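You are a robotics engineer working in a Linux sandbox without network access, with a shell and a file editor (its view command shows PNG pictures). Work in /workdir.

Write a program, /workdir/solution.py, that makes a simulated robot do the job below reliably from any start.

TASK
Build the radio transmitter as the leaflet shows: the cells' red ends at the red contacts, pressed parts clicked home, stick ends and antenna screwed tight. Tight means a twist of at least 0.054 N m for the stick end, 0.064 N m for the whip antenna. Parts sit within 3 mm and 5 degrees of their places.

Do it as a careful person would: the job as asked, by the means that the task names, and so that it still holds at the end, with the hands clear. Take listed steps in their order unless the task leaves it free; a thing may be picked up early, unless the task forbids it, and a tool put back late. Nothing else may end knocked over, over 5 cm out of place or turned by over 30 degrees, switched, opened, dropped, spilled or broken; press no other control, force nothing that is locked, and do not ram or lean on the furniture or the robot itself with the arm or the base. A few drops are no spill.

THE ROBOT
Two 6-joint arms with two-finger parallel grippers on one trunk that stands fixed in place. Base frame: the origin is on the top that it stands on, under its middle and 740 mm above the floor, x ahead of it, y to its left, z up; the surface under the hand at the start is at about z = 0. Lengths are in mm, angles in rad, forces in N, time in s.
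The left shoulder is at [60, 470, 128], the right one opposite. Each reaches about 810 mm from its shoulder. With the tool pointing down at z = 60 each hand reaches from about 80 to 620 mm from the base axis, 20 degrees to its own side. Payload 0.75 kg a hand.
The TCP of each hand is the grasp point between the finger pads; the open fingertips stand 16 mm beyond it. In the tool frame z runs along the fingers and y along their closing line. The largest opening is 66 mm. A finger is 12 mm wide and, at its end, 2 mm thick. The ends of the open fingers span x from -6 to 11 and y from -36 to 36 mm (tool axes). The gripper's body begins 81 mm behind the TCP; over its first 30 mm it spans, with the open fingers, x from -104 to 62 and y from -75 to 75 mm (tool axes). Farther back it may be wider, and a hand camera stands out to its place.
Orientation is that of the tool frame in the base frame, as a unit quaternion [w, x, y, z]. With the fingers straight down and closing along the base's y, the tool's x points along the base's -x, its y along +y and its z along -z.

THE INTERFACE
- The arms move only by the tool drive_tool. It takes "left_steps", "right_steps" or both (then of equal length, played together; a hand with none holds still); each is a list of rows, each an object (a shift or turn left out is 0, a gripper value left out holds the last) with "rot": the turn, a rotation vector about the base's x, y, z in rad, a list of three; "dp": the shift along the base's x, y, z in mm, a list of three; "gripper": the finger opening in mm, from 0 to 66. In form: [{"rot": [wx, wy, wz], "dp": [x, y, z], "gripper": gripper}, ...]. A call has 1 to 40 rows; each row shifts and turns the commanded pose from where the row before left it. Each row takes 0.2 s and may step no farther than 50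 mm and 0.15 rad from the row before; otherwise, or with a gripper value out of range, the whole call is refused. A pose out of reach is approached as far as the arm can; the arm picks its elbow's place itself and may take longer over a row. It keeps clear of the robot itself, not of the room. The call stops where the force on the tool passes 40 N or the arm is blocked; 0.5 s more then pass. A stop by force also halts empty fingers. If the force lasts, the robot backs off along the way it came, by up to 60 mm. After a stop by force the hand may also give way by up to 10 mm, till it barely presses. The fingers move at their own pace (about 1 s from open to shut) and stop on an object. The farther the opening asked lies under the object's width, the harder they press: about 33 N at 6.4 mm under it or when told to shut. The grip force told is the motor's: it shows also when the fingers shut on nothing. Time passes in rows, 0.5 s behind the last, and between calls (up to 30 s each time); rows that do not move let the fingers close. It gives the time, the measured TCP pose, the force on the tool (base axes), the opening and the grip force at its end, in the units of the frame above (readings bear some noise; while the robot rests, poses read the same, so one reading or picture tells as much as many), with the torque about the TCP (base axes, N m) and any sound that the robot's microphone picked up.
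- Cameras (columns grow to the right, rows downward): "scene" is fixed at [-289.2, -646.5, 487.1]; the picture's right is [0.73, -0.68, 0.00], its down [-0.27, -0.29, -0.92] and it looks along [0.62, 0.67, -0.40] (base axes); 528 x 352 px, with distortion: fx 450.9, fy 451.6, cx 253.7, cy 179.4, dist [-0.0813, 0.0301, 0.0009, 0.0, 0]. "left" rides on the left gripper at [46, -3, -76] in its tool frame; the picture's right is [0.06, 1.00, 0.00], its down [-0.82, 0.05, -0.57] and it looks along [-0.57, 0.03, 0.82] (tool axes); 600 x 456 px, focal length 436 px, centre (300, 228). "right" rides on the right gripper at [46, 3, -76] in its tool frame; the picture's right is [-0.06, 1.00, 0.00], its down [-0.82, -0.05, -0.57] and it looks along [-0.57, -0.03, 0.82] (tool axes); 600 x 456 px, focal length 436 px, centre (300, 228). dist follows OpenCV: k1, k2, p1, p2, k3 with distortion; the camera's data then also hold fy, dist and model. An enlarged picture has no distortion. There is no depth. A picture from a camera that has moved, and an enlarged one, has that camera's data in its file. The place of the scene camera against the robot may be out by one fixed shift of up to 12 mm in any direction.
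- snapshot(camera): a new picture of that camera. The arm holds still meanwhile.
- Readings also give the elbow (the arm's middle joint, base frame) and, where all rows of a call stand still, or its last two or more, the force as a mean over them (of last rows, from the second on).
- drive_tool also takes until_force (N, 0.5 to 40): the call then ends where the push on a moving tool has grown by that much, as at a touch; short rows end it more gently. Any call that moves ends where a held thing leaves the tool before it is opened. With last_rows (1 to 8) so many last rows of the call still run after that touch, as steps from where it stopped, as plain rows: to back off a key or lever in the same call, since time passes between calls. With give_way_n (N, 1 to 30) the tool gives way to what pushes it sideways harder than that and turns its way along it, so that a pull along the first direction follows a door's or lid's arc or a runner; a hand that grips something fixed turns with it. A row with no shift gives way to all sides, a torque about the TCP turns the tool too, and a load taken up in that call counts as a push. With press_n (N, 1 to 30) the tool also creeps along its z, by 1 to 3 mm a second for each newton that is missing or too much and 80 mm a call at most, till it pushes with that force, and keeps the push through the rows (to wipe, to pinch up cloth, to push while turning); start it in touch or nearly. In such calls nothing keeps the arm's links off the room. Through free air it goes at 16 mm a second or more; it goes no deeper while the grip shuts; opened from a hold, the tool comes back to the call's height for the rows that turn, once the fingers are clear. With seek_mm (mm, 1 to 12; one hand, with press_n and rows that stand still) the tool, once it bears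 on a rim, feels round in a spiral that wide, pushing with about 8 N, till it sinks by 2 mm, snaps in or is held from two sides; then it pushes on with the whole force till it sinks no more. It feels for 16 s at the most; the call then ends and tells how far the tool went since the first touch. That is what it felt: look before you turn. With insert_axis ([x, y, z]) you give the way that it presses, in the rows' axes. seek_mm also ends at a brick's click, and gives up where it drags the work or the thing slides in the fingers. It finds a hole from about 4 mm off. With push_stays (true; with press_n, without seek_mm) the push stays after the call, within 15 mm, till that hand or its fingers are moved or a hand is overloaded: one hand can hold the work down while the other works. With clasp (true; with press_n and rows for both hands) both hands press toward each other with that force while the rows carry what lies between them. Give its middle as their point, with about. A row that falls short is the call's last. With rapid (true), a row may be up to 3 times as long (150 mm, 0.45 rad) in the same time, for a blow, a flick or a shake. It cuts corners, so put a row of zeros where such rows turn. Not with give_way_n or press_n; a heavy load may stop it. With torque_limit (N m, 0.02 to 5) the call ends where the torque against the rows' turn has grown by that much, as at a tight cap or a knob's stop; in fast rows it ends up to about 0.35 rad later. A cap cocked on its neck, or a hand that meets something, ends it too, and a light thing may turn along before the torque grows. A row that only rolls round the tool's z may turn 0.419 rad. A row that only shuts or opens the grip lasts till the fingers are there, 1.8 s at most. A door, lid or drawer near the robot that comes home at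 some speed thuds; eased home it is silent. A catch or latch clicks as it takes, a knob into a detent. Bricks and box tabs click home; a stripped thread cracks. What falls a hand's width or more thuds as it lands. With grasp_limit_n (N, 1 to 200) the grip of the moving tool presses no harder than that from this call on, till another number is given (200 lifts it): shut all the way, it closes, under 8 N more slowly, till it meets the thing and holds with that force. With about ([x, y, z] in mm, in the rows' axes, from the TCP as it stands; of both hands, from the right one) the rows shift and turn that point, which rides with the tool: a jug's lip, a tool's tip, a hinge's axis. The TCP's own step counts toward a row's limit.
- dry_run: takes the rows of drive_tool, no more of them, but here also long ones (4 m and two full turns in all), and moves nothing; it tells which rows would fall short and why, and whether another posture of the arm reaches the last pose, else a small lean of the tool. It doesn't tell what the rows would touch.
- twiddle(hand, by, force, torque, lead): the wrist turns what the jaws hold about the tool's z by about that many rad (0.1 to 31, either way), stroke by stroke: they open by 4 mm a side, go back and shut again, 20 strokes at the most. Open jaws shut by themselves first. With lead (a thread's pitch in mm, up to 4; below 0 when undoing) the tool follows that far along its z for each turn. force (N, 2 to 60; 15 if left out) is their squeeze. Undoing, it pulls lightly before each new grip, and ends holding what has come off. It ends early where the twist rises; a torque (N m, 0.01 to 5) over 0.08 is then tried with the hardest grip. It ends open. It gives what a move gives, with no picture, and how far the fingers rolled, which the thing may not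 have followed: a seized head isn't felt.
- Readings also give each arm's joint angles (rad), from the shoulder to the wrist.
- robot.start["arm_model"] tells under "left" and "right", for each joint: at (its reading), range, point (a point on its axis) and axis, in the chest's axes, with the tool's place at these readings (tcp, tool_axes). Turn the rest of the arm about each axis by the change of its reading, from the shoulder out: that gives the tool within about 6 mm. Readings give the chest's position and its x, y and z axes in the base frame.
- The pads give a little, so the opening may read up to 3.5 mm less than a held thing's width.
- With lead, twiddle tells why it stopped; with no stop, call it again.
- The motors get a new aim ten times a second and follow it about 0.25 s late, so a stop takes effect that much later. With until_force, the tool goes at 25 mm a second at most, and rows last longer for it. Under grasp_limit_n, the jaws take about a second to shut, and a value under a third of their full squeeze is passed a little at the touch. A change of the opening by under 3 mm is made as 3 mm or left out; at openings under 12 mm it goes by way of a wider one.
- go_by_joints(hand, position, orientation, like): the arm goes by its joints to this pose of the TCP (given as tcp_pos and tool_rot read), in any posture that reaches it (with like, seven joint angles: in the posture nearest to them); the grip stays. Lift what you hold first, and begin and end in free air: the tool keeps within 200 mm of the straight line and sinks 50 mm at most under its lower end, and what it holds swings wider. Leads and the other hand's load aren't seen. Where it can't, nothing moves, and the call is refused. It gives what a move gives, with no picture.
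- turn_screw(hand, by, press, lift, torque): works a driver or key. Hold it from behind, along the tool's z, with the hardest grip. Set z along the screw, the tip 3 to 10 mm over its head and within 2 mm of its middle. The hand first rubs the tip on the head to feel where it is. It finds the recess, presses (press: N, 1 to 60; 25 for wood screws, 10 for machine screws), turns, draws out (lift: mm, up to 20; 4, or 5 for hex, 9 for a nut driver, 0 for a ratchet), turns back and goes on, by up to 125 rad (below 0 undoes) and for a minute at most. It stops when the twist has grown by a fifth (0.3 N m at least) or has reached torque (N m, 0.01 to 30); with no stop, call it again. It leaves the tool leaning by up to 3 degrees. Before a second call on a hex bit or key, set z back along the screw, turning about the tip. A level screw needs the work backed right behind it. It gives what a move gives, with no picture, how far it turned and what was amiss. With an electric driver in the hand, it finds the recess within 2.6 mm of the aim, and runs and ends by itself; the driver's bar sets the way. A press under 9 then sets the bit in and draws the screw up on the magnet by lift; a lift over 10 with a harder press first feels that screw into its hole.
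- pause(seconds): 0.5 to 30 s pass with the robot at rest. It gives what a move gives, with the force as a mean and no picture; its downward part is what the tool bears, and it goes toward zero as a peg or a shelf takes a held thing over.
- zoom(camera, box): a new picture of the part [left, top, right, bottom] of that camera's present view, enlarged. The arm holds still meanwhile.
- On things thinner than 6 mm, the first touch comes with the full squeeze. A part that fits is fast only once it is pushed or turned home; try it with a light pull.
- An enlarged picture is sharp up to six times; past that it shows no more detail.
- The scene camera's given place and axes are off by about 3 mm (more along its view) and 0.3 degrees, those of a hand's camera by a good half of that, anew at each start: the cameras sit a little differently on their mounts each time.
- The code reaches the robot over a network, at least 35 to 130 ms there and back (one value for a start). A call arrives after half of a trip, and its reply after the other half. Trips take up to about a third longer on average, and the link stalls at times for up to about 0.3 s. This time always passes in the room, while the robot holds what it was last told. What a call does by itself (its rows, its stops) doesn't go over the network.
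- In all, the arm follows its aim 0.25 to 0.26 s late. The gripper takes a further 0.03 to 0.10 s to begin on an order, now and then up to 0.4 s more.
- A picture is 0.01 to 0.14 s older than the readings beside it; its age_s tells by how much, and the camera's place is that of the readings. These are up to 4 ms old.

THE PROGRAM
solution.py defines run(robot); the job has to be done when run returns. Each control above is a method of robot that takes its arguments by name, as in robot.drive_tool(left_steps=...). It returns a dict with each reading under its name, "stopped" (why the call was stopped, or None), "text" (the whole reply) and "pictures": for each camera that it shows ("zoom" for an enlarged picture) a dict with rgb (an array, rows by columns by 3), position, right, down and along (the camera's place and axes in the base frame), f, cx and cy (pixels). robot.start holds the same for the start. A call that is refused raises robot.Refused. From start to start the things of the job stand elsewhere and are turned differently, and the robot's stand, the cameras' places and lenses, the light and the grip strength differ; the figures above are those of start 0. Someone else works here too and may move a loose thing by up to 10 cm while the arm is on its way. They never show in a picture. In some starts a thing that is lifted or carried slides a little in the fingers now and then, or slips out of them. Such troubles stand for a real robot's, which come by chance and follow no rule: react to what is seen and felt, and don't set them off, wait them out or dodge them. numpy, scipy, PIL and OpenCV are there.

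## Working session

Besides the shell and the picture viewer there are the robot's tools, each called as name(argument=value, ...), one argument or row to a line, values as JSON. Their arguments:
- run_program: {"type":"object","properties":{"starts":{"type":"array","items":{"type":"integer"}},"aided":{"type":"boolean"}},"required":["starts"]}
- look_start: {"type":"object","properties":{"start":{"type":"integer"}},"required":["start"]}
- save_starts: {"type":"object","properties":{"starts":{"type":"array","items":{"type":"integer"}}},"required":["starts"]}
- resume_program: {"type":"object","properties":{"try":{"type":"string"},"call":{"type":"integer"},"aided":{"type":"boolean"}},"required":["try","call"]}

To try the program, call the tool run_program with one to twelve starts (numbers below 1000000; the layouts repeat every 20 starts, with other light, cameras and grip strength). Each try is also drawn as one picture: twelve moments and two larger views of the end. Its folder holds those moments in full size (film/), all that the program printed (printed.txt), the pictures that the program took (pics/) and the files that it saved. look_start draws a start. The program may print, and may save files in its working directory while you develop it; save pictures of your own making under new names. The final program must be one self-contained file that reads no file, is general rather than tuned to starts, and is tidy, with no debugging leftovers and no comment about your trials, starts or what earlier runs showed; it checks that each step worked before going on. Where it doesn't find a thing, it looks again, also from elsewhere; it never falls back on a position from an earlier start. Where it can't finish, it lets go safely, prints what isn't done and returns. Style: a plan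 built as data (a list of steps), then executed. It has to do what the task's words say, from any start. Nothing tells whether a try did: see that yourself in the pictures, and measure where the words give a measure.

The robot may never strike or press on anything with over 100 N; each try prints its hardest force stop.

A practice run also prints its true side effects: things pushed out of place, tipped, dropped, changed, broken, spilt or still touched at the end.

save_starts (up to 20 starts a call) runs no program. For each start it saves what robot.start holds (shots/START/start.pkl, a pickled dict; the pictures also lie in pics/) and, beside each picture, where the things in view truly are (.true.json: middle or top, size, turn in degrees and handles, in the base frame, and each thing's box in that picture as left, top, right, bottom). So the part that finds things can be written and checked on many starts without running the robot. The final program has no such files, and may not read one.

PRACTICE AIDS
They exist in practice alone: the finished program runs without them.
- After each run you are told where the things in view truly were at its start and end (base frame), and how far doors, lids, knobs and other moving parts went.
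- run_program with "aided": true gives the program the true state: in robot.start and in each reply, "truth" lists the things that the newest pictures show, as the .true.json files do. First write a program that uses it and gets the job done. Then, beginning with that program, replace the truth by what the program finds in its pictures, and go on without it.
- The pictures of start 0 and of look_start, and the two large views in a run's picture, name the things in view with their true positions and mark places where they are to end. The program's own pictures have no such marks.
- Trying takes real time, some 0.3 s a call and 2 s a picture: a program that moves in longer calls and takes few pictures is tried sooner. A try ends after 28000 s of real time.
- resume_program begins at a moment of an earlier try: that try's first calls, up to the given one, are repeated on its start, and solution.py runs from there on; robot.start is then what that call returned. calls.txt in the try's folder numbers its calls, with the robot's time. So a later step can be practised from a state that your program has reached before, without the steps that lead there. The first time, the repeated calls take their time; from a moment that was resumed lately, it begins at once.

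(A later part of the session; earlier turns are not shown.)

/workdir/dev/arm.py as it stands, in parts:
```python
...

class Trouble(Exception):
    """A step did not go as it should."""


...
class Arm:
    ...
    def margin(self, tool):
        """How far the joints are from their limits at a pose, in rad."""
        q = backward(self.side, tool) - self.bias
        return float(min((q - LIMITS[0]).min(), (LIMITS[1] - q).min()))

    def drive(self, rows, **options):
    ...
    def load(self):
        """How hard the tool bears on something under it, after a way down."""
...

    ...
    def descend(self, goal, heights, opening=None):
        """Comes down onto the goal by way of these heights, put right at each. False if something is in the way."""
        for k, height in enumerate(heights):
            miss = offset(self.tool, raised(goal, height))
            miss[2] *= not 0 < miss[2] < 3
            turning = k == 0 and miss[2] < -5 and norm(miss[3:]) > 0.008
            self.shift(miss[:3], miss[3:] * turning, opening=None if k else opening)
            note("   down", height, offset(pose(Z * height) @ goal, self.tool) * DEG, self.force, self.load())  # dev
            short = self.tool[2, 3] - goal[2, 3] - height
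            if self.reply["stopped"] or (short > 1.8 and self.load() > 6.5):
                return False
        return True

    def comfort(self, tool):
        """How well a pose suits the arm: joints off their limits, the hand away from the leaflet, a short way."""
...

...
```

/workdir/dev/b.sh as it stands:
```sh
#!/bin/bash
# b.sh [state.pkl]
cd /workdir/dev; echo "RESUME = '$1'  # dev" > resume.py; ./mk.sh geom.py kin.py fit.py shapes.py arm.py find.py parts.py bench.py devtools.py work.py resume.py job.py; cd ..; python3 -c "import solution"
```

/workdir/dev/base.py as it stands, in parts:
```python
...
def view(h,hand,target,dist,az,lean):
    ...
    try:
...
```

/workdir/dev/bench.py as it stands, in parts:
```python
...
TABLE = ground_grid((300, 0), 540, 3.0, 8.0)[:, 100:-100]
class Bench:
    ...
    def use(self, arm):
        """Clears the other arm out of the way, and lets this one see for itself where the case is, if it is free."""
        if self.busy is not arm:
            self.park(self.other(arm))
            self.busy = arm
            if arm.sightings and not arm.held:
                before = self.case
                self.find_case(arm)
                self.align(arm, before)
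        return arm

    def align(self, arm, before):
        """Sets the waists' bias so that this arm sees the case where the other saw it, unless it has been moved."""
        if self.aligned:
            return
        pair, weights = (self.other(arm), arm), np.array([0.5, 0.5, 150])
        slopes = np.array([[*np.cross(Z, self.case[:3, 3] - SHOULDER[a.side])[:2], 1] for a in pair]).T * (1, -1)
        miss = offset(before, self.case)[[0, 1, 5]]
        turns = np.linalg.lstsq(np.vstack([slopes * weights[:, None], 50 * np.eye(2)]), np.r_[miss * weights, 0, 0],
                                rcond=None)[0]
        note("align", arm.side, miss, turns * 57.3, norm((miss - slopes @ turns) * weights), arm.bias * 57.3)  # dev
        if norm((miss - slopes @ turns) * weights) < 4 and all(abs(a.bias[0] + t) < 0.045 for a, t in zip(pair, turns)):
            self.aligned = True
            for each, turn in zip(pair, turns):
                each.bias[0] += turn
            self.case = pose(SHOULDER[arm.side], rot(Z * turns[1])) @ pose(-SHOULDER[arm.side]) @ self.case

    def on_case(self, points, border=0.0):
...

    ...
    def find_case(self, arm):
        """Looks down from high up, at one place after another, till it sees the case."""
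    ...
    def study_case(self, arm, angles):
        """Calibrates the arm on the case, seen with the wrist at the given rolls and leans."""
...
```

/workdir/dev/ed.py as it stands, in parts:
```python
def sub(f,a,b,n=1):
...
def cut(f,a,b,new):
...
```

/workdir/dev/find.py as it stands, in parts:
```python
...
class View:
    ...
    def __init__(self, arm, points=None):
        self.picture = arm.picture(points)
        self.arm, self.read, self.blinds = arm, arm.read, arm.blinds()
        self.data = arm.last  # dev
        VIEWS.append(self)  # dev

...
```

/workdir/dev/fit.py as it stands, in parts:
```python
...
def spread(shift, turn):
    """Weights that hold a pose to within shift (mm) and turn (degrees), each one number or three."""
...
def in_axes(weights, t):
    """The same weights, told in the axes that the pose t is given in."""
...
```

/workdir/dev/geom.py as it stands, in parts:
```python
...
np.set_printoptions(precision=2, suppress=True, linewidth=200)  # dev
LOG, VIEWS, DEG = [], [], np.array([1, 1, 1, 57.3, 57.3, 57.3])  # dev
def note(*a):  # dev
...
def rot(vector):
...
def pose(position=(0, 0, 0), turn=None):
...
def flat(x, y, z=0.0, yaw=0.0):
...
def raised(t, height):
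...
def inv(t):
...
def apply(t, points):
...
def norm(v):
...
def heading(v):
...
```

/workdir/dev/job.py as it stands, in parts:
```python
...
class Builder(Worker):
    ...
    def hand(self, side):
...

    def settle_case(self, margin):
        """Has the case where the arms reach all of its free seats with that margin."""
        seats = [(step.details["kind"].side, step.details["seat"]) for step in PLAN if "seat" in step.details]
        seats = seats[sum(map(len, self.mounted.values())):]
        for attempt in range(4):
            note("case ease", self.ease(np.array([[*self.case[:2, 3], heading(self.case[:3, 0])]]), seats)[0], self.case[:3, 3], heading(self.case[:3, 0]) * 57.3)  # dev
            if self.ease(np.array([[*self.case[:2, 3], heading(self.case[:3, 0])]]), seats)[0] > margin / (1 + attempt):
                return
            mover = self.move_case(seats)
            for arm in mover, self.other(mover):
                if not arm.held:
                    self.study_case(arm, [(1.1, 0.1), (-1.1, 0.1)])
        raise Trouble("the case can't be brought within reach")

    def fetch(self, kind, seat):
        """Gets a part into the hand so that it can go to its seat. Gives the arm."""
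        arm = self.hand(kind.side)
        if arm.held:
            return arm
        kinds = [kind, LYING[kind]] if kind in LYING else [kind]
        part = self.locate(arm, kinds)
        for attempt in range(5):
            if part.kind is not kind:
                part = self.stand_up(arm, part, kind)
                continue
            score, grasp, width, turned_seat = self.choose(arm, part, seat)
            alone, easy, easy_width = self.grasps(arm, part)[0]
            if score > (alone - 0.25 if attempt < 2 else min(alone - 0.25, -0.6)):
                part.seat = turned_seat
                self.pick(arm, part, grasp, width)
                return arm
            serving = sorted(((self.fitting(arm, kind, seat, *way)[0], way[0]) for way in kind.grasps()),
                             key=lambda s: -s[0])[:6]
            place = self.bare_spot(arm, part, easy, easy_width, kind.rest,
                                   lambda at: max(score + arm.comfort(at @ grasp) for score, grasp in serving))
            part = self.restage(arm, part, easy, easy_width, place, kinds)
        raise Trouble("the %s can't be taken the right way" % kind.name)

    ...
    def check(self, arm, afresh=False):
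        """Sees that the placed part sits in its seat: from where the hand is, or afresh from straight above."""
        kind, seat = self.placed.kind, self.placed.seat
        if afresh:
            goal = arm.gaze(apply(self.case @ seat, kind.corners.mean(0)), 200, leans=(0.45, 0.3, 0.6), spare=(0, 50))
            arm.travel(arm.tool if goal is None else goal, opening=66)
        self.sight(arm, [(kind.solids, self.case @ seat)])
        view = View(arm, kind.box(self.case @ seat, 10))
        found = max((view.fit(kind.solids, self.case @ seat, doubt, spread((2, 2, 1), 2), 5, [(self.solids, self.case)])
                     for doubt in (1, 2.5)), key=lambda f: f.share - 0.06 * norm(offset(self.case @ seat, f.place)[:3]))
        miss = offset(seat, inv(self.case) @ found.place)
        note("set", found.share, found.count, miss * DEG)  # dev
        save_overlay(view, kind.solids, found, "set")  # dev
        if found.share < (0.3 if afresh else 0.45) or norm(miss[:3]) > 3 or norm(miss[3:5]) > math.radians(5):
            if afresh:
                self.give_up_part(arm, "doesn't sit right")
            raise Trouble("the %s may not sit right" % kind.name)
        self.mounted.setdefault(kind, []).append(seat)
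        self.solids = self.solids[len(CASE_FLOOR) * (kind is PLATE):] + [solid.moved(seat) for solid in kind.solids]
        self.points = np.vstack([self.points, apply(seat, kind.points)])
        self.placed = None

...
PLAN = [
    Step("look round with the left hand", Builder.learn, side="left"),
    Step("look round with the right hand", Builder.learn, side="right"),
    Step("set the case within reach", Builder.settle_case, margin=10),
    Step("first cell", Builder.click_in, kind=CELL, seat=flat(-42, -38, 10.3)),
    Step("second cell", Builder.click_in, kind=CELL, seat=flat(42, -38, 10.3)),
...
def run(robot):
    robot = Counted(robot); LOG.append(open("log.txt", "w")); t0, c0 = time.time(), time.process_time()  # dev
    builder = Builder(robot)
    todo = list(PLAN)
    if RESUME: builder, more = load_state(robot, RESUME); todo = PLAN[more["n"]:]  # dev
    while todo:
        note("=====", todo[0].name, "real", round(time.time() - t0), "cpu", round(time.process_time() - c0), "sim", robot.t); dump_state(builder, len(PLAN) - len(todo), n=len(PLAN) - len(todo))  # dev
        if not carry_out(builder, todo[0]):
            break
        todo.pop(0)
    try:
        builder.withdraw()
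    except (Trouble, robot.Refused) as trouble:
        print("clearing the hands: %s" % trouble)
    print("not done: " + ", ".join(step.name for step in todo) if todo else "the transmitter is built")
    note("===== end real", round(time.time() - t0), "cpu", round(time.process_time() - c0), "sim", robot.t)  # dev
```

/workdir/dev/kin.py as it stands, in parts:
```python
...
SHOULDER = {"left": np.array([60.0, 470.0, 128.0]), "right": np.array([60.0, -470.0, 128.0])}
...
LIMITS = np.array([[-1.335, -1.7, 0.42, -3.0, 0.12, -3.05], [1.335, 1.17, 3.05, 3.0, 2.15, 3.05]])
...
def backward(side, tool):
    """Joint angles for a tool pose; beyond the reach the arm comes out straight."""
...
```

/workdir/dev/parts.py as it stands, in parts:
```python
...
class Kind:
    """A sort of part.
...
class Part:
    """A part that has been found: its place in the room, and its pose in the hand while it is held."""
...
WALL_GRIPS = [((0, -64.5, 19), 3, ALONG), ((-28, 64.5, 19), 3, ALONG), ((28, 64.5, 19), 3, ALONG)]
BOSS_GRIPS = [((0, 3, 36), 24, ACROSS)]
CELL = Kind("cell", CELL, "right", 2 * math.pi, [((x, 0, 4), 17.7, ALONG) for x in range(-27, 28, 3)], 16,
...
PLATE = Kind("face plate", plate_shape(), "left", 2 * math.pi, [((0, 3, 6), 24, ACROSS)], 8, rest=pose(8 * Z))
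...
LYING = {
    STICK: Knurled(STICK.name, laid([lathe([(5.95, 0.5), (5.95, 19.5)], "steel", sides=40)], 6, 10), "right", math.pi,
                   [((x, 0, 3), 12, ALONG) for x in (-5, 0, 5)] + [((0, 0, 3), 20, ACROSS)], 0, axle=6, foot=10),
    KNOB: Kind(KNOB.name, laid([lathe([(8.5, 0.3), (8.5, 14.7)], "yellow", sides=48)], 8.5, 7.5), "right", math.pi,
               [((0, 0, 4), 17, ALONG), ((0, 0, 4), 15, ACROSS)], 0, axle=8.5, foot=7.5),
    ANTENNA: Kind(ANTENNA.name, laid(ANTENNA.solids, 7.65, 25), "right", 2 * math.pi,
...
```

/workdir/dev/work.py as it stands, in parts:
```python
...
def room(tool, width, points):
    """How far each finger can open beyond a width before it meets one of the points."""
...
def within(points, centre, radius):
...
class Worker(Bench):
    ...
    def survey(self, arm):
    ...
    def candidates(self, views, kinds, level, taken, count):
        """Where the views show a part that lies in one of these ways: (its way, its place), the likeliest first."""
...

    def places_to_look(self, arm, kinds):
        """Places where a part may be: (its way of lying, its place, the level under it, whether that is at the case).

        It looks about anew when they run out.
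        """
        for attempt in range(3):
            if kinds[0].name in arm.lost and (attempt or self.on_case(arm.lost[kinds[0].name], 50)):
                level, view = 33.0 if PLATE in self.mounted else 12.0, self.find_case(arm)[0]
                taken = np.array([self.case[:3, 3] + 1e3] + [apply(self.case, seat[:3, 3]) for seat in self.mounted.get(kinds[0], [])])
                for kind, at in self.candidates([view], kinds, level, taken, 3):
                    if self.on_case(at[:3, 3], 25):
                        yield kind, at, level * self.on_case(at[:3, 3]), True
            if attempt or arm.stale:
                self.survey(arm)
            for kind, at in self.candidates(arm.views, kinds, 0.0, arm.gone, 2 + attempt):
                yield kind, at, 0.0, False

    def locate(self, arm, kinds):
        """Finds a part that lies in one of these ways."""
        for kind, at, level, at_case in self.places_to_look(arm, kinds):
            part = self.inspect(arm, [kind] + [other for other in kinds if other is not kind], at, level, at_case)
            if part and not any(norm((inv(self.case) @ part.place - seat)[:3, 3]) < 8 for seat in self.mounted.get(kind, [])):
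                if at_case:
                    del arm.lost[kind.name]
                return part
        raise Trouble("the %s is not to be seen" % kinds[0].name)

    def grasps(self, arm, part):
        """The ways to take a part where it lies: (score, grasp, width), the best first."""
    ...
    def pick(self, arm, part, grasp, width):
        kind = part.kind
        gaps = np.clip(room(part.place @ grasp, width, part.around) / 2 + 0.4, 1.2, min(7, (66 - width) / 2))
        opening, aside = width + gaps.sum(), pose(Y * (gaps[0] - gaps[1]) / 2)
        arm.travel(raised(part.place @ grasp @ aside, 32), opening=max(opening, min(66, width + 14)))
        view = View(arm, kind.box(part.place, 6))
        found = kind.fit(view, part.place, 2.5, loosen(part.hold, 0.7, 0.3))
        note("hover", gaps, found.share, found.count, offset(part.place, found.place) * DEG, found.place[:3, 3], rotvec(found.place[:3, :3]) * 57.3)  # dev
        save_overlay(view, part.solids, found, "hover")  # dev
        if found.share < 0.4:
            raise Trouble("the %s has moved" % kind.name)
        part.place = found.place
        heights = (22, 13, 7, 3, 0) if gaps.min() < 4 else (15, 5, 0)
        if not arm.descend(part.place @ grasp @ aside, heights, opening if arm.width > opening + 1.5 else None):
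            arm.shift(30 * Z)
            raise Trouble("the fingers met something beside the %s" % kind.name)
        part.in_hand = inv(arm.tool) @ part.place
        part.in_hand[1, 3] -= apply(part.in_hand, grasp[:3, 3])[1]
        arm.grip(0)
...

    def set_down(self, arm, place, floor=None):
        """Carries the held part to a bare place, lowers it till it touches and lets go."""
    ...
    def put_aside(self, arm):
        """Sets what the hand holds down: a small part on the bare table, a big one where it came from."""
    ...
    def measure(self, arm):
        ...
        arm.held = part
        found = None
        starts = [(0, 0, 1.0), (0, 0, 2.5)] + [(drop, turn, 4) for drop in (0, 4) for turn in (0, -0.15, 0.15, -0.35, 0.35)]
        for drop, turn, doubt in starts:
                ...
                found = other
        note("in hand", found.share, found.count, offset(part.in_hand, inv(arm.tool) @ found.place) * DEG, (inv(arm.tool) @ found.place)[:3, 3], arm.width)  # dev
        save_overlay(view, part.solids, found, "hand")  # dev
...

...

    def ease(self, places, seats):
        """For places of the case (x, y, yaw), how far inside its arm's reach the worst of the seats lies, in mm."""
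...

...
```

```bash
cd /workdir/dev; python3 - <<'E'
from ed import *
sub('arm.py','''

class Trouble''','''HAND_BALLS = np.array([(0, y, z, radius) for y in (-30, 30) for z, radius in ((-35, 13), (-87, 26), (-165, 64))])


class Trouble''')
sub('arm.py','''        """How far the joints are from their limits at a pose, in rad."""
        q = backward(self.side, tool) - self.bias
        return float(min((q - LIMITS[0]).min(), (LIMITS[1] - q).min()))
''','''        """How far a pose is from the joints' limits, in rad, and from the arm's own foot, 200 mm counting as one."""
        q, balls = backward(self.side, tool) - self.bias, apply(tool, HAND_BALLS[:, :3])
        apart = np.hypot(np.linalg.norm(balls[:, :2] - SHOULDER[self.side][:2], axis=1), np.maximum(balls[:, 2] - 43, 0))
        return float(min((q - LIMITS[0]).min(), (LIMITS[1] - q).min(), ((apart - HAND_BALLS[:, 3]).min() - 136) / 200))
''')
sub('arm.py','''(short > 1.8 and self.load() > 6.5):''','''short > (1.8 if self.load() > 6.5 else 12):''')
sub('geom.py','LOG, VIEWS, DEG = [], [],','import resource  # dev\nLOG, VIEWS, DEG = [], [],')
sub('find.py','VIEWS.append(self)','VIEWS.append(0)')
sub('job.py','"sim", robot.t); dump_state','"sim", robot.t, "MB", resource.getrusage(0).ru_maxrss // 1000); dump_state')

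cut('work.py','        found = None\n        starts = [(0, 0, 1.0)','        note("in hand"','''
        def fit(guess, doubt, hold):
            return view.fit(part.solids, guess, doubt, in_axes(hold, arm.tool), 5)

        found = max((fit(guess, doubt, spread((2, 1, 1.2), (2, 3, 2))) for doubt in (1, 2.5)), key=lambda f: f.share)
        wanted = found.share + 0.12
        for drop, turn in product((0, 4, 9, 14), (0, -0.15, 0.15, -0.35, 0.35)):
            if found.share > 0.62 or drop > part.corners[:, 2].max() - 5:
                break
            slid = arm.tool @ pose((3, 0, 14 + drop), rot(Y * turn)) @ pose((-3, 0, -14)) @ part.in_hand
            other = fit(fit(slid, 4, spread((3, 1, 3), (2, 6, 2))).place, 2, spread((3, 1, 3), (2, 6, 2)))
            if other.share > wanted:
                found, wanted = other, other.share
''')
sub('work.py','''        if found.share < 0.4:
            raise Trouble("the %s can't be made out''','''        if found.share < 0.45:
            part.seat = None
            raise Trouble("the %s can't be made out''')

sub('work.py','''                taken = np.array([self.case[:3, 3] + 1e3] + [apply(self.case, seat[:3, 3]) for seat in self.mounted.get(kinds[0], [])])
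                for kind, at in self.candidates([view], kinds, level, taken, 3):
''','''                for kind, at in self.candidates([view], kinds, level, self.lookalikes(kinds[0]), 3):
''')
sub('work.py','''    def places_to_look(''','''    def lookalikes(self, kind):
        """Places on the case where what looks like such a part is to be left alone: its mounted twin, the button."""
        return apply(self.case, [seat[:3, 3] for seat in self.mounted.get(kind, [])] + [BUTTON] * (PLATE in self.mounted)
                     + [(1e3, 0, 0)])

    def places_to_look(''')
sub('work.py','''            if part and not any(norm((inv(self.case) @ part.place - seat)[:3, 3]) < 8 for seat in self.mounted.get(kind, [])):
''','''            if part and not len(within(self.lookalikes(kinds[0]), part.place[:3, 3], 10)):
''')
sub('work.py','''        return apply(self.case, [seat[:3, 3] for seat in self.mounted.get(kind, [])] + [BUTTON] * (PLATE in self.mounted)
                     + [(1e3, 0, 0)])
''','''        places = [seat[:3, 3] for seat in self.mounted.get(kind, [])] + [BUTTON] * (PLATE in self.mounted)
        return apply(self.case, np.reshape(places, (-1, 3)))
''')
sub('parts.py','''BOSS_GRIPS =''','''BUTTON = (0, 20, 46)
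BOSS_GRIPS =''')

cut('work.py','    def ease(self',None,'''    def hemmed_in(self, part):
        """Whether a part lies so close beside the case that the fingers have no room."""
        gap = max(room(part.place @ grasp, width, part.around).min() for grasp, width in part.kind.grasps())
        return gap < 2.5 and self.on_case(apply(part.place, part.corners), 20).any() and not self.on_case(part.place[:3, 3])

    def ease(self, places, seats):
        """For places of the case (x, y, yaw), how far inside its arm's reach the worst of the seats lies, in mm."""
        x, y, yaw = np.transpose(places)
        margins = []
        for arm, seat in seats:
            at = x + 1j * y + complex(*seat[:2, 3]) * np.exp(1j * yaw) - complex(*SHOULDER[arm.side][:2])
            margins += [564 - np.abs(at), (LIMITS[1, 0] - np.abs(np.angle(at) - arm.bias[0])) * np.abs(at), 350 - at.real]
        return np.min(margins, axis=0)

    def reach(self, places, seats):
        """What the ease of places is worth: little beyond a fair margin, and the first seat goes before the rest."""
        ease = self.ease(places, seats)
        return np.minimum(ease, 12 + 0.25 * np.minimum(ease, 30)) + 3 * np.minimum(self.ease(places, seats[:1]) - 10, 0)

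    def best_place(self, seats, keep_off=None):
        """The place (x, y, yaw) for the case that has the seats within reach and room round it, most of all at keep_off."""
        for arm in self.arms:
            if arm.stale and not arm.held:
                self.survey(arm)
        places = np.array(list(product(range(180, 335, 5), range(-110, 110, 5), np.radians(range(0, 360, 10)))))
        open_space, space = self.open_space(), 30.0
        if keep_off is not None:
            open_space = np.minimum(open_space, np.linalg.norm(TABLE[..., :2] - keep_off[:2], axis=-1) - 36)
        origin, turn = places[:, 0] + 1j * places[:, 1] - complex(*TABLE[0, 0, :2]), np.exp(1j * places[:, 2])
        for x, y in product(np.linspace(-94, 94, 25), np.linspace(-66, 66, 19)):
            under = np.round((origin + complex(x, y) * turn) / 3)
            space = np.minimum(space, open_space[under.imag.astype(int), np.maximum(under.real.astype(int), 0)])
        best = (self.reach(places, seats) + 0.5 * space - 200 * (space < 4)).argmax()
        note("case goal", places[best] * (1, 1, 57.3), self.ease(places[best], seats), space[best])  # dev
        return places[best]

    def move_case(self, place):
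        """Lifts the case to a place (x, y, yaw), and has the free hands study it there."""
        goal = flat(*place[:2], self.case[2, 3], place[2])
        kind = Kind("case", self.solids, None, 2 * math.pi, BOSS_GRIPS if PLATE in self.mounted else WALL_GRIPS, 0)
        options = [(min(arm.comfort(raised(at @ grasp, h)) for at in (self.case, goal) for h in (0, 40)) - 0.2 * abs(grasp[2, 0])
                    - 0.002 * abs(grasp[0, 3]) - 0.2 * bool(arm.held), arm, grasp, width)
                   for arm in self.arms for grasp, width in kind.grasps()]
        score, arm, grasp, width = max(options, key=lambda o: o[0])
        note("case grasp", score, arm.side, grasp[:3, 3], grasp[:3, 0])  # dev
        if self.use(arm).held:
            self.put_aside(arm)
        part = Part(kind, self.case, spread(1.5, 0.5))
        self.pick(arm, part, grasp, width)
        self.set_down(arm, goal, 32)
        self.case = part.place
        self.study_case(arm, [(1.1, 0.1), (-1.1, 0.1)])
        if not self.other(arm).held:
            before = self.case
            self.study_case(self.other(arm), [(1.1, 0.1), (-1.1, 0.1)])
            self.align(self.other(arm), before)
''')
sub('bench.py','''                before = self.case
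                self.find_case(arm)
                self.align(arm, before)
''','''                before = self.case
                self.find_case(arm)
                if not self.aligned:
                    self.align(arm, before)
''')
sub('bench.py','''        if self.aligned:
            return
''','')
cut('job.py','    def settle_case(','    def fetch(','''    def free_seats(self):
        """The seats that are still to be filled, in their order, each with its arm."""
        seats = [(self.arms[step.details["kind"].side == "right"], step.details["seat"]) for step in PLAN if "seat" in step.details]
        return seats[sum(map(len, self.mounted.values())):]

    def settle_case(self, margin):
        """Has the case where the arms reach all of its free seats with that margin, or as nearly as there is room."""
        seats = self.free_seats()
        for attempt in range(3):
            now = *self.case[:2, 3], heading(self.case[:3, 0])
            note("case ease", self.ease(now, seats), self.case[:3, 3], heading(self.case[:3, 0]) * 57.3) if margin or self.ease(now, seats) < 8 else 0  # dev
            if self.ease(now, seats) > margin:
                return
            goal = self.best_place(seats)
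            if self.reach(goal, seats) < self.reach(now, seats) + 5:
                return
            self.move_case(goal)

''')
sub('job.py','''        arm = self.hand(kind.side)
        if arm.held:
            return arm
        kinds = [kind, LYING[kind]] if kind in LYING else [kind]
        part = self.locate(arm, kinds)
''','''        arm = self.hand(kind.side)
        if arm.held:
            return arm
        self.settle_case(0)
        kinds = [kind, LYING[kind]] if kind in LYING else [kind]
        part = self.locate(self.use(arm), kinds)
        if self.hemmed_in(part):
            self.move_case(self.best_place(self.free_seats(), part.place[:3, 3]))
            part = self.locate(self.use(arm), kinds)
''')
sub('job.py','''        self.mounted.setdefault(kind, []).append(seat)
''','''        self.mounted.setdefault(kind, []).append(seat)
        arm.lost.pop(kind.name, None)
''')
E
grep -n "def pick" -A32 work.py | grep -n -E "arm.gone|tall"; grep -n "STATE" ../runs/035_start49/log.txt | tail -2; ./b.sh
```

```text
25:185-        arm.gone = np.vstack([arm.gone, apply(part.place, kind.points)])
26:186-        self.tall = {other: points for other, points in self.tall.items() if other.name != kind.name}
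519:STATE 12 call 527
667:STATE 13 call 703
```

```bash
cd /workdir; dev/b.sh /workdir/runs/035_start49/state_13.pkl; (nohup bash -c 'while true; do echo "$(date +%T) $(free -m | sed -n 2p | awk "{print \$3}") $(ps -eo rss,cmd --sort=-rss | sed -n 2,3p | cut -c1-50 | tr "\n" " ")"; sleep 30; done' > /tmp/mem.txt 2>&1 &)
```

```text
(no output)
```

resume_program(
  try="035_start49",
  call=703,
)

```text
refused: try: one of 028_start0, 029_start0, 030_start0, 031_start1, 032_start41, 033_start42, 033_start43, 034_start3, 035_start44, 035_start47, 035_start46, 036_start3
```

```bash
cd /workdir; dev/b.sh; du -sh runs; df -h /workdir | tail -1
```

```text
5.5G	runs
/dev/vda        252G  7.0G   75G   9% /
```

run_program(
  starts=[64,69,50,51,52,53],
)

```text
start 64: the program ran to its end; ended at 1213 s after 1041 calls; force stops 0; side effects: none; picture: runs/037_start64/film.png
truly, at the start (base frame, mm): transmitter case middle [346.0, 99.0, 22.0], turned -88.0 degrees; red gimbal middle [377.0, -127.0, 28.0], turned 87.0 degrees; blue gimbal middle [402.0, -213.0, 28.0], turned -93.0 degrees; face plate middle [398.0, 345.0, 19.0], turned -86.0 degrees; screen middle [274.0, 374.0, 12.0], turned -119.0 degrees; radio module middle [289.0, 288.0, 14.0], turned -86.0 degrees; stick end middle [298.0, -106.0, 11.0], turned -2.0 degrees; trim knob middle [285.0, -161.0, 13.0], turned -40.0 degrees; round cell middle [144.0, -122.0, 9.0], turned -113.0 degrees; stick end middle [359.0, -200.0, 11.0], turned 85.0 degrees; trim knob middle [423.0, -153.0, 13.0], turned 73.0 degrees; round cell middle [222.0, -362.0, 9.0], turned -180.0 degrees; whip antenna middle [399.0, -279.0, 40.0], turned -93.0 degrees; gimbal tray middle [333.0, -196.0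, 8.0], turned -93.0 degrees; transmitter leaflet middle [620.0, 109.0, 133.0], turned -90.0 degrees; face plate tray middle [362.0, 343.0, 7.0], turned -86.0 degrees
truly, at the end (base frame, mm): transmitter case middle [247.0, 19.0, 26.0], turned -175.0 degrees; red gimbal middle [299.0, 3.0, 30.0], turned -175.0 degrees; blue gimbal middle [199.0, -5.0, 35.0], turned 95.0 degrees; face plate middle [248.0, 19.0, 40.0], turned -175.0 degrees; screen middle [245.0, 55.0, 44.0], turned -176.0 degrees; trim knob middle [179.0, -41.0, 51.0], turned -39.0 degrees; stick end middle [300.0, 3.0, 54.0], turned -41.0 degrees; trim knob middle [326.0, -28.0, 43.0], turned 72.0 degrees; whip antenna middle [397.0, -279.0, 40.0], turned -92.0 degrees; face plate tray middle [362.0, 343.0, 7.0], turned -86.0 degrees; gimbal tray middle [330.0, -196.0, 8.0], turned -92.0 degrees
first stick end: the fingers met something beside the stick end
second stick end: the stick end slipped out of the fingers
second stick end: the stick end has left its thread
second stick end: the fingers met something beside the stick end
second stick end: the stick end is not to be seen
second stick end: the stick end is not to be seen
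second stick end: the stick end is not to be seen
not done: second stick end, whip antenna

start 69: the program ran to its end; ended at 1186 s after 1002 calls; force stops 0; side effects: none; picture: runs/037_start69/film.png
truly, at the start (base frame, mm): transmitter case middle [307.0, -17.0, 22.0], turned -5.0 degrees; red gimbal middle [371.0, -166.0, 28.0], turned -78.0 degrees; blue gimbal middle [388.0, -245.0, 28.0], turned -78.0 degrees; face plate middle [310.0, 242.0, 19.0], turned -110.0 degrees; screen middle [208.0, 302.0, 12.0], turned -107.0 degrees; radio module middle [184.0, 240.0, 14.0], turned -1.0 degrees; trim knob middle [228.0, -209.0, 13.0], turned 95.0 degrees; round cell middle [171.0, -213.0, 9.0], turned -70.0 degrees; stick end middle [324.0, -235.0, 12.0], turned -132.0 degrees; trim knob middle [315.0, -185.0, 13.0], turned 142.0 degrees; whip antenna middle [402.0, -309.0, 40.0], turned -78.0 degrees; gimbal tray middle [317.0, -246.0, 8.0], turned -78.0 degrees; transmitter leaflet middle [575.0, 9.0, 133.0], turned -89.0 degrees; face plate tray middle [270.0, 236.0, 7.0], turned -107.0 degrees
truly, at the end (base frame, mm): transmitter case middle [261.0, -137.0, 27.0], turned 93.0 degrees; red gimbal middle [244.0, -188.0, 37.0], turned -87.0 degrees; blue gimbal middle [238.0, -87.0, 30.0], turned 3.0 degrees; face plate middle [261.0, -136.0, 43.0], turned 93.0 degrees; screen middle [296.0, -134.0, 47.0], turned 93.0 degrees; stick end middle [238.0, -86.0, 54.0], turned -110.0 degrees; trim knob middle [211.0, -212.0, 52.0], turned 33.0 degrees; trim knob middle [202.0, -65.0, 43.0], turned -76.0 degrees; whip antenna middle [206.0, -137.0, 75.0], turned -31.0 degrees; gimbal tray middle [314.0, -318.0, 8.0],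 turned -76.0 degrees; face plate tray middle [270.0, 236.0, 7.0], turned -107.0 degrees
second cell: the cell may not sit right
whip antenna: the fingers met something beside the whip antenna
whip antenna: the whip antenna slipped out of the fingers
whip antenna: the whip antenna slipped out of the fingers
whip antenna: the whip antenna slipped out of the fingers
the transmitter is built

start 50: the program ran to its end; ended at 1106 s after 888 calls; force stops 0; side effects: none; picture: runs/037_start50/film.png
truly, at the start (base frame, mm): transmitter case middle [246.0, 11.0, 22.0], turned -85.0 degrees; red gimbal middle [333.0, -194.0, 28.0], turned 165.0 degrees; blue gimbal middle [320.0, -259.0, 28.0], turned -90.0 degrees; face plate middle [285.0, 254.0, 19.0], turned -96.0 degrees; screen middle [176.0, 311.0, 12.0], turned -96.0 degrees; radio module middle [173.0, 182.0, 14.0], turned -60.0 degrees; stick end middle [250.0, -167.0, 16.0], turned -90.0 degrees; round cell middle [219.0, -115.0, 9.0], turned -1.0 degrees; stick end middle [250.0, -215.0, 16.0], turned -90.0 degrees; trim knob middle [350.0, -316.0, 13.0], turned -5.0 degrees; round cell middle [155.0, -263.0, 14.0], turned -93.0 degrees; whip antenna middle [320.0, -325.0, 40.0], turned -90.0 degrees; transmitter leaflet middle [502.0, 4.0, 133.0], turned -89.0 degrees; gimbal tray middle [250.0, -245.0, 8.0], turned -90.0 degrees; face plate tray middle [249.0, 258.0, 7.0], turned -96.0 degrees
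truly, at the end (base frame, mm): transmitter case middle [263.0, -21.0, 22.0], turned 160.0 degrees; red gimbal middle [302.0, -58.0, 28.0], turned -20.0 degrees; blue gimbal middle [209.0, -23.0, 28.0], turned -21.0 degrees; face plate middle [263.0, -21.0, 36.0], turned 159.0 degrees; screen middle [275.0, 12.0, 39.0], turned -21.0 degrees; stick end middle [209.0, -23.0, 52.0], turned -84.0 degrees; trim knob middle [313.0, -98.0, 43.0], turned 159.0 degrees; stick end middle [302.0, -58.0, 52.0], turned -87.0 degrees; trim knob middle [174.0, -46.0, 43.0], turned -24.0 degrees; whip antenna middle [244.0, -72.0, 71.0], turned -86.0 degrees; face plate tray middle [249.0, 258.0, 7.0], turned -96.0 degrees; gimbal tray middle [243.0, -254.0, 8.0], turned -90.0 degrees
first stick end: the fingers met something beside the stick end
the transmitter is built

start 51: the program ran to its end; ended at 1029 s after 831 calls; force stops 0; side effects: none; picture: runs/037_start51/film.png
truly, at the start (base frame, mm): transmitter case middle [273.0, 84.0, 22.0], turned 29.0 degrees; red gimbal middle [411.0, -154.0, 28.0], turned -91.0 degrees; blue gimbal middle [409.0, -234.0, 28.0], turned -91.0 degrees; face plate middle [387.0, 331.0, 19.0], turned -100.0 degrees; screen middle [279.0, 363.0, 12.0], turned -154.0 degrees; radio module middle [276.0, 278.0, 14.0], turned -89.0 degrees; stick end middle [342.0, -140.0, 16.0], turned -91.0 degrees; trim knob middle [294.0, -172.0, 13.0], turned -118.0 degrees; round cell middle [241.0, -120.0, 18.0], turned -7.0 degrees; stick end middle [348.0, -218.0, 11.0], turned 11.0 degrees; trim knob middle [333.0, -180.0, 13.0], turned 6.0 degrees; round cell middle [299.0, -212.0, 15.0], turned 159.0 degrees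; whip antenna middle [408.0, -300.0, 40.0], turned -91.0 degrees; gimbal tray middle [340.0, -218.0, 8.0], turned -91.0 degrees; transmitter leaflet middle [619.0, 40.0, 133.0], turned -88.0 degrees; face plate tray middle [352.0, 337.0, 7.0], turned -100.0 degrees
truly, at the end (base frame, mm): transmitter case middle [249.0, -16.0, 22.0], turned 179.0 degrees; red gimbal middle [299.0, -36.0, 28.0], turned 178.0 degrees; blue gimbal middle [199.0, -35.0, 28.0], turned 89.0 degrees; face plate middle [249.0, -16.0, 36.0], turned 179.0 degrees; screen middle [250.0, 20.0, 39.0], turned 179.0 degrees; stick end middle [199.0, -35.0, 52.0], turned -25.0 degrees; trim knob middle [322.0, -71.0, 43.0], turned -137.0 degrees; stick end middle [299.0, -36.0, 52.0], turned -3.0 degrees; trim knob middle [174.0, -68.0, 43.0], turned -133.0 degrees; whip antenna middle [248.0, -70.0, 71.0], turned 27.0 degrees; face plate tray middle [352.0, 337.0, 7.0], turned -100.0 degrees; gimbal tray middle [335.0, -222.0, 8.0], turned -91.0 degrees
first stick end: the fingers met something beside the stick end
whip antenna: the fingers met something beside the whip antenna
the transmitter is built

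start 52: the program ran to its end; ended at 961 s after 801 calls; force stops 0; side effects: none; picture: runs/037_start52/film.png
truly, at the start (base frame, mm): transmitter case middle [385.0, 53.0, 22.0], turned -112.0 degrees; red gimbal middle [427.0, -151.0, 28.0], turned -93.0 degrees; blue gimbal middle [430.0, -213.0, 28.0], turned -89.0 degrees; face plate middle [410.0, 312.0, 19.0], turned -88.0 degrees; screen middle [295.0, 353.0, 12.0], turned -88.0 degrees; radio module middle [300.0, 258.0, 14.0], turned -88.0 degrees; stick end middle [358.0, -122.0, 16.0], turned -89.0 degrees; trim knob middle [399.0, -260.0, 13.0], turned 106.0 degrees; round cell middle [256.0, -99.0, 18.0], turned -28.0 degrees; stick end middle [359.0, -170.0, 16.0], turned -89.0 degrees; trim knob middle [269.0, -269.0, 13.0], turned 123.0 degrees; round cell middle [291.0, -190.0, 17.0], turned -76.0 degrees; whip antenna middle [431.0, -279.0, 40.0], turned -89.0 degrees; gimbal tray middle [359.0, -200.0, 8.0], turned -89.0 degrees; face plate tray middle [374.0, 311.0, 7.0], turned -88.0 degrees; transmitter leaflet middle [624.0, 90.0, 133.0], turned -90.0 degrees
truly, at the end (base frame, mm): transmitter case middle [247.0, -1.0, 22.0], turned 179.0 degrees; red gimbal middle [296.0, -22.0, 28.0], turned -91.0 degrees; blue gimbal middle [196.0, -21.0, 28.0], turned 89.0 degrees; face plate middle [247.0, -1.0, 36.0], turned 179.0 degrees; screen middle [247.0, 35.0, 39.0], turned -1.0 degrees; stick end middle [196.0, -21.0, 52.0], turned 10.0 degrees; trim knob middle [320.0, -56.0, 43.0], turned 109.0 degrees; stick end middle [296.0, -22.0, 52.0], turned -46.0 degrees; trim knob middle [172.0, -54.0, 43.0], turned 145.0 degrees; whip antenna middle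 [246.0, -55.0, 71.0], turned -177.0 degrees; face plate tray middle [374.0, 311.0, 7.0], turned -88.0 degrees; gimbal tray middle [351.0, -208.0, 8.0], turned -87.0 degrees
the transmitter is built

start 53: the program ran to its end; ended at 1002 s after 864 calls; force stops 0; side effects: none; picture: runs/037_start53/film.png
truly, at the start (base frame, mm): transmitter case middle [348.0, 36.0, 22.0], turned 0.0 degrees; red gimbal middle [380.0, -206.0, 28.0], turned -105.0 degrees; blue gimbal middle [336.0, -282.0, 28.0], turned -79.0 degrees; face plate middle [338.0, 321.0, 20.0], turned 75.0 degrees; screen middle [196.0, 327.0, 12.0], turned 98.0 degrees; radio module middle [213.0, 219.0, 14.0], turned -92.0 degrees; stick end middle [354.0, -116.0, 6.0], turned -64.0 degrees; trim knob middle [431.0, -286.0, 8.0], turned -99.0 degrees; round cell middle [161.0, -144.0, 9.0], turned 133.0 degrees; stick end middle [273.0, -214.0, 11.0], turned 135.0 degrees; trim knob middle [339.0, -170.0, 13.0], turned 102.0 degrees; round cell middle [212.0, -283.0, 19.0], turned -105.0 degrees; whip antenna middle [343.0, -347.0, 40.0], turned -105.0 degrees; gimbal tray middle [296.0, -252.0, 8.0], turned -105.0 degrees; transmitter leaflet middle [560.0, 21.0, 133.0], turned -89.0 degrees; face plate tray middle [291.0, 266.0, 7.0], turned -92.0 degrees
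truly, at the end (base frame, mm): transmitter case middle [246.0, -13.0, 22.0], turned 177.0 degrees; red gimbal middle [294.0, -36.0, 28.0], turned -3.0 degrees; blue gimbal middle [195.0, -31.0, 28.0], turned 177.0 degrees; face plate middle [246.0, -13.0, 36.0], turned 177.0 degrees; screen middle [248.0, 23.0, 39.0], turned 177.0 degrees; stick end middle [195.0, -31.0, 52.0], turned 145.0 degrees; trim knob middle [317.0, -71.0, 43.0], turned -102.0 degrees; stick end middle [294.0, -36.0, 52.0], turned 135.0 degrees; trim knob middle [169.0, -63.0, 43.0], turned -123.0 degrees; whip antenna middle [243.0, -67.0, 71.0], turned -110.0 degrees; face plate tray middle [289.0, 266.0, 7.0], turned -92.0 degrees; gimbal tray middle [293.0, -253.0, 8.0], turned -106.0 degrees
the transmitter is built
```

```bash
cd /workdir; sort -k2 -n /tmp/mem.txt | tail -2; dev/S.sh 037_start64 037_start69 | sed 's/ MB / M/' | cut -c1-1500
```

```text
## /workdir/runs/037_start64

look round with the left hand r0 c0 s0 M120: 
look round with the right hand r28 c2 s30.1 M207: {align right [-15.67 1.24 0.01] [-0.75 -1.09] 0.3 [-0. -0.66 0.54 4.87 } 
set the case within reach r57 c4 s57.3 M244: {case ease -103.14 [337.78 34.49 -0.36] -88.38} {case goal [245. 0. 180.01] 2.53 4.2} H(7. 7.|0.72) {align right [-1.18 -1.16 0.] [-0.06 -0.08] 0.71 [-1.1 -0.38 0.23 4.84 } {case ease -1.37 [242.3 -0.58 -0.54] 179.36} {case goal [235. 0. 180.01] -7.77 4.2} 
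first cell r111 c7 s108.5 M294: {case ease -1.37 [242.3 -0.58 -0.54] 179.36} {case goal [235. 0. 180.01] -7.77 4.2} I(0.96 @221,-358,-2) C(0.35/0.31) H(7. 7.|0.91) h0.74 h0.68 h0.7 h0.76 P1.04* set0.53(1.0,1°) 
second cell r168 c11 s156.0 M294: {case ease -0.08 [243.34 -0.9 -0.67] 179.52} {case goal [260. 30. 190.01] 12.5 27.590698} <right right hand out of reach, approached as far as the arm can: row 4 (row 4: the arm is stretched; shor> H(7. 7.|0.72) {align right [0.31 -1.29 0.] [0.05 -0.01] 0.9 [-1.18 -0.37 0.24 4.83 -0} I(1.0 @143,-118,-2) C(-0.94/0.01) {spot 0.91 [132. -216. 0.]} H(7. 7.|0.99) I(0.99 @133,-216,-2) C(0.26/0.3) H(7. 7.|0.91) h0.79 h0.72 P0.25* set0.71(0.7,0°) 
radio module r277 c18 s269.7 M305: <right right hand out of reach, approached as far as the arm can: row 4 (row 4: the arm is stretched; shor> I(0.78 @283,295,3) C(0.42/0.35) H(7. 7.|0.99) h0.97 h0.97 P-1.27* set0.89(1.3,0°) 
red gimbal r321 c22 s315.9 M309: I(0.85 @375,-121,4) C(0.38/0.33) H(7. 6.97|0.77) h0.75[1.54, 0.25, 2.85, -0.22, 0.61, 0.16] h0.68 P-1.01 set0.79(0.8,1°) 
blue gimbal r379 c24 s368.9 M317: I(0.88 @401,-207,4) C(0.25/0.25) H(7. 7.|0.82) h0.69 h0.6 P0.01 set0.82(1.1,2°) 
face plate r428 c27 s410.2 M317: I(0.96 @391,352,13) C(0.43/0.27) H(7. 7.|0.97) h0.79 h0.72 P0.27* set0.92(0.7,0°) 
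screen r488 c30 s466.4 M340: I(0.99 @267,381,3) C(0.39/0.34) H(4.18 7.|0.96) h0.92 h0.92 P-0.27* set0.95(0.7,2°) 
first trim knob r534 c32 s505.1 M340: I(0.79 @422,-148,5) C(0.21/0.16) H(7. 7.|0.69) h0.86 h0.85 P-1.31* set0.77(1.0,0°) 
second trim knob r583 c34 s551.7 M340: I(0.79 @284,-156,4) C(0.32/0.36) H(7. 7.|0.76) h0.77 h0.77 P-1.14* set0.77(0.4,1°) 
first stick end r629 c36 s589.7 M340: I(0.95 @294,-103,3) {ends [0.016, 0.292] [294.25 -102.65 3.77] 89.36} {lean grasp -10.0 0.19} {spot 0.72 [312. -252. 0.]} H(4.89 7.|0.86) I(0.84 @311,-253,3) {ends [0.067, 0.255] [312.54 -253.14 1.98] 157.34} {lean grasp 16.0 0.19} {spot 0.76 [312. -246.09 9.85]} H(7. 7.|0.81) !!first stick end the fingers met something beside the stick end!! I(0.95 @355,-194,3) {ends [0.016, 0.103] [354.87 -194.47 5.4] -3.37} {lean grasp 16.0 -0.3} {spot 0.7 [330. -360. 0.]} H(7. 7.|0.86) I(0.98 @329,-360,0) {ends [0.085, 0.005] [329.41 -359.22 0.] 89.18} {lean grasp 16.0 0.18} {spot 0.75 [330. -354.09 9.85]} H(7. 7.|0.99) I(0.78 @330,-362,0) C(0.42/0.36) H(7. 7.|0.81) h0.86 h0.76 P0.79 T(18.92 0.11) set0.78(0.6,0°) 
second stick end r908 c46 s839.5 M340: I(0.94 @311,-253,3) {ends [0.177, 0.28] [311.03 -253.48 5.89] 157.29} {lean grasp 16.0 0.19} {spot 0.7 [330. -354.09 9.85]} H(7. 7.|0.86) I(0.73 @330,-363,0) C(0.29/0.36) H(7. 7.|0.7) h0.75[-0.1, 0.14, 5.83, 0.29, 5.36, -0.11] h0.69 h0.89 h0.86 P-0.5 <right stopped in row 4 (right hand): the held thing left the tool; the commanded pose is now the measured> !!second stick end the stick end slipped out of the fingers!! !!second stick end the stick end has left its thread!! I(0.61 @248,-28,16) C(-1.03/-0.92) H(1.2 1.2|0.42) !!second stick end the fingers met something beside the stick end!! I(0.42 @397,-273,5) I(0.42 @397,-273,5) I(0.5 @397,-274,12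) I(0.43 @397,-273,6) I(0.4 @397,-273,4) I(0.39 @397,-273,3) I(0.33 @397,-273,8) I(0.14 @300,-67,3) I(0.36 @397,-273,9) I(0.42 @397,-274,2) !!second stick end the stick end is not to be seen!! I(0.41 @397,-273,7) I(0.4 @397,-273,3) I(0.47 @396,-274,12) I(0.36 @397,-273,3) I(0.41 @397,-273,6) I(0.37 @397,-274,3) I(0.21 @259,-262,3) I(0.34 @397,-273,3) I(0.39 @397,-273,5) I(0.12 @298,-68,3) I(0.34 @397,-273,17) I(0.46 @397,-274,13) I(0.43 @397,-275,4) I(0.36 @397,-273,3) !!second stick end the stick end is not to be seen!! I(0.34 @397,-273,12) I(0.37 @397,-273,10) I(0.11 @287,-68,3) I(0.38 @397,-274,3) I(0.44 @397,-273,10) I(0.4 @397,-274,3) I(0.12 @255,-67,3) I(0.37 @397,-273,3) I(0.37 @397,-273,15) I(0.39 @397,-275,4) I(0.15 @299,-67,3) I(0.41 @397,-273,3) !!second stick end the stick end is not t
end r1290 c90 s1212.6:
## /workdir/runs/037_start69

look round with the left hand r0 c0 s0 M120: 
look round with the right hand r32 c1 s29.8 M195: {align right [-1.59 3.99 0.01] [0.23 -0.44] 0.68 [-0. -0.14 -0.21 2.4 0} 
set the case within reach r66 c4 s60.4 M243: {case ease -33.84 [304.09 -14.27 -0.09] -4.62} {case goal [250. -20. 190.01] 20.62 30.0} H(7. 7.|0.73) {align left [0.04 -2.03 0.01] [0.05 -0.05] 1.43 [0.23 -0.22 0.33 0.56 1} {case ease 19.97 [252.46 -20.44 0.06] -169.91} 
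first cell r117 c6 s108.4 M294: I(0.98 @174,-343,-1) C(0.0/0.09) H(7. 7.|1.0) h0.89 h0.67 P-0.8* set0.62(0.9,1°) 
second cell r169 c9 s158.4 M294: I(0.89 @169,-209,-2) C(-0.69/-0.12) {spot 0.86 [348. -432. 0.]} H(1.2 7.|0.89) I(1.0 @348,-434,0) C(0.31/0.36) H(7. 7.|1.0) h0.88 h0.81 P1.35* set0.85(3.3,1°) !!second cell the cell may not sit right!! set0.75(0.8,0°) 
radio module r242 c14 s234.2 M302: I(0.76 @179,241,4) C(0.37/0.36) H(7. 7.|0.98) h0.82[-2.54, 1.12, 3.41, 0.21, -6.15, -0.12] h0.87 P-4.12 set0.53(0.7,1°) 
red gimbal r314 c18 s303.1 M308: I(0.85 @370,-163,6) C(0.38/0.33) H(7. 7.|0.74) h0.73 h0.67 P-0.86 set0.78(0.8,1°) 
blue gimbal r377 c22 s363.0 M314: I(0.87 @387,-241,7) C(0.32/0.27) H(7. 7.|0.81) h0.63 h0.62 P-0.87 set0.67(1.1,0°) 
face plate r428 c25 s407.4 M314: I(1.0 @305,244,15) C(0.39/0.34) H(7. 7.|0.85) h0.92[0.3, -0.27, 2.99, 0.08, 1.79, -0.11] h0.96 P0.67* set1.0(1.2,0°) 
screen r494 c28 s467.4 M338: I(0.99 @202,303,5) C(0.36/0.36) H(7. 7.|0.98) h0.88 h0.82 P-0.64* set0.98(1.6,1°) 
first trim knob r535 c30 s509.3 M338: I(0.88 @227,-206,6) C(0.4/0.35) H(7. 7.|0.71) h0.8 h0.81 P-0.27* set0.65(0.6,1°) 
second trim knob r578 c32 s553.5 M338: I(0.78 @314,-181,5) C(0.34/0.36) H(7. 7.|0.75) h0.65 h0.69 P-0.28* set0.7(0.3,1°) 
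first stick end r619 c34 s591.4 M338: I(0.89 @324,-234,3) {ends [0.015, 0.109] [323.82 -233.27 6.5] 46.05} {lean grasp 9.27 -0.14} {spot 0.76 [330. -288. 0.]} H(7. 7.|0.86) I(0.87 @330,-288,3) {ends [0.226, 0.021] [329.95 -287.62 5.81] 89.0} {lean grasp 16.0 0.18} {spot 0.77 [330. -282.09 9.85]} H(7. 7.|0.95) I(0.7 @329,-290,5) C(0.42/0.36) H(7. 7.|0.76) h0.87 h0.8 P1.04 T(18.91 0.1) set0.71(0.6,0°) 
second stick end r826 c39 s768.7 M338: I(0.96 @305,-114,3) {ends [0.404, 0.006] [305.11 -113.8 0.19] 10.9} {lean grasp -10.0 0.1} {spot 0.71 [330. -288. 0.]} H(7. 7.|0.92) I(0.88 @330,-289,3) {ends [0.03] [329.78 -289.1 6.57] 89.49} {lean grasp 16.0 0.2} {spot 0.76 [330. -282.09 9.85]} H(7. 7.|0.95) I(0.78 @328,-289,5) C(0.31/0.36) H(7. 7.|0.75) h0.66 h0.76 P-0.16 T(17.58 0.03) T(20.28 0.08) set0.59(0.9,1°) 
whip antenna r1029 c45 s946.0 M338: I(0.92 @401,-305,2) C(0.29/0.21) H(7. 7.|0.79) h0.99 h0.93 P2.11 !!whip antenna the fingers met something beside the whip antenna!! T(21.62 0.04) T(22.97 0.06) !!whip antenna the whip antenna slipped out of the fingers!! <right heard: pop, thud> s0.47[0.72, -0.08] <right stopped in row 7 (right hand): the held thing left the tool; the commanded pose is now the measured> !!whip antenna the whip antenna slipped out of the fingers!! s0.48[0.4, -1.07] !!whip antenna the whip antenna slipped out of the fingers!! s0.53[0.24, -1.58] T(27.02 0.06) T(28.37 0.14) set0.7(0.8,3°) 
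end r1333 c51 s1186.3:
```

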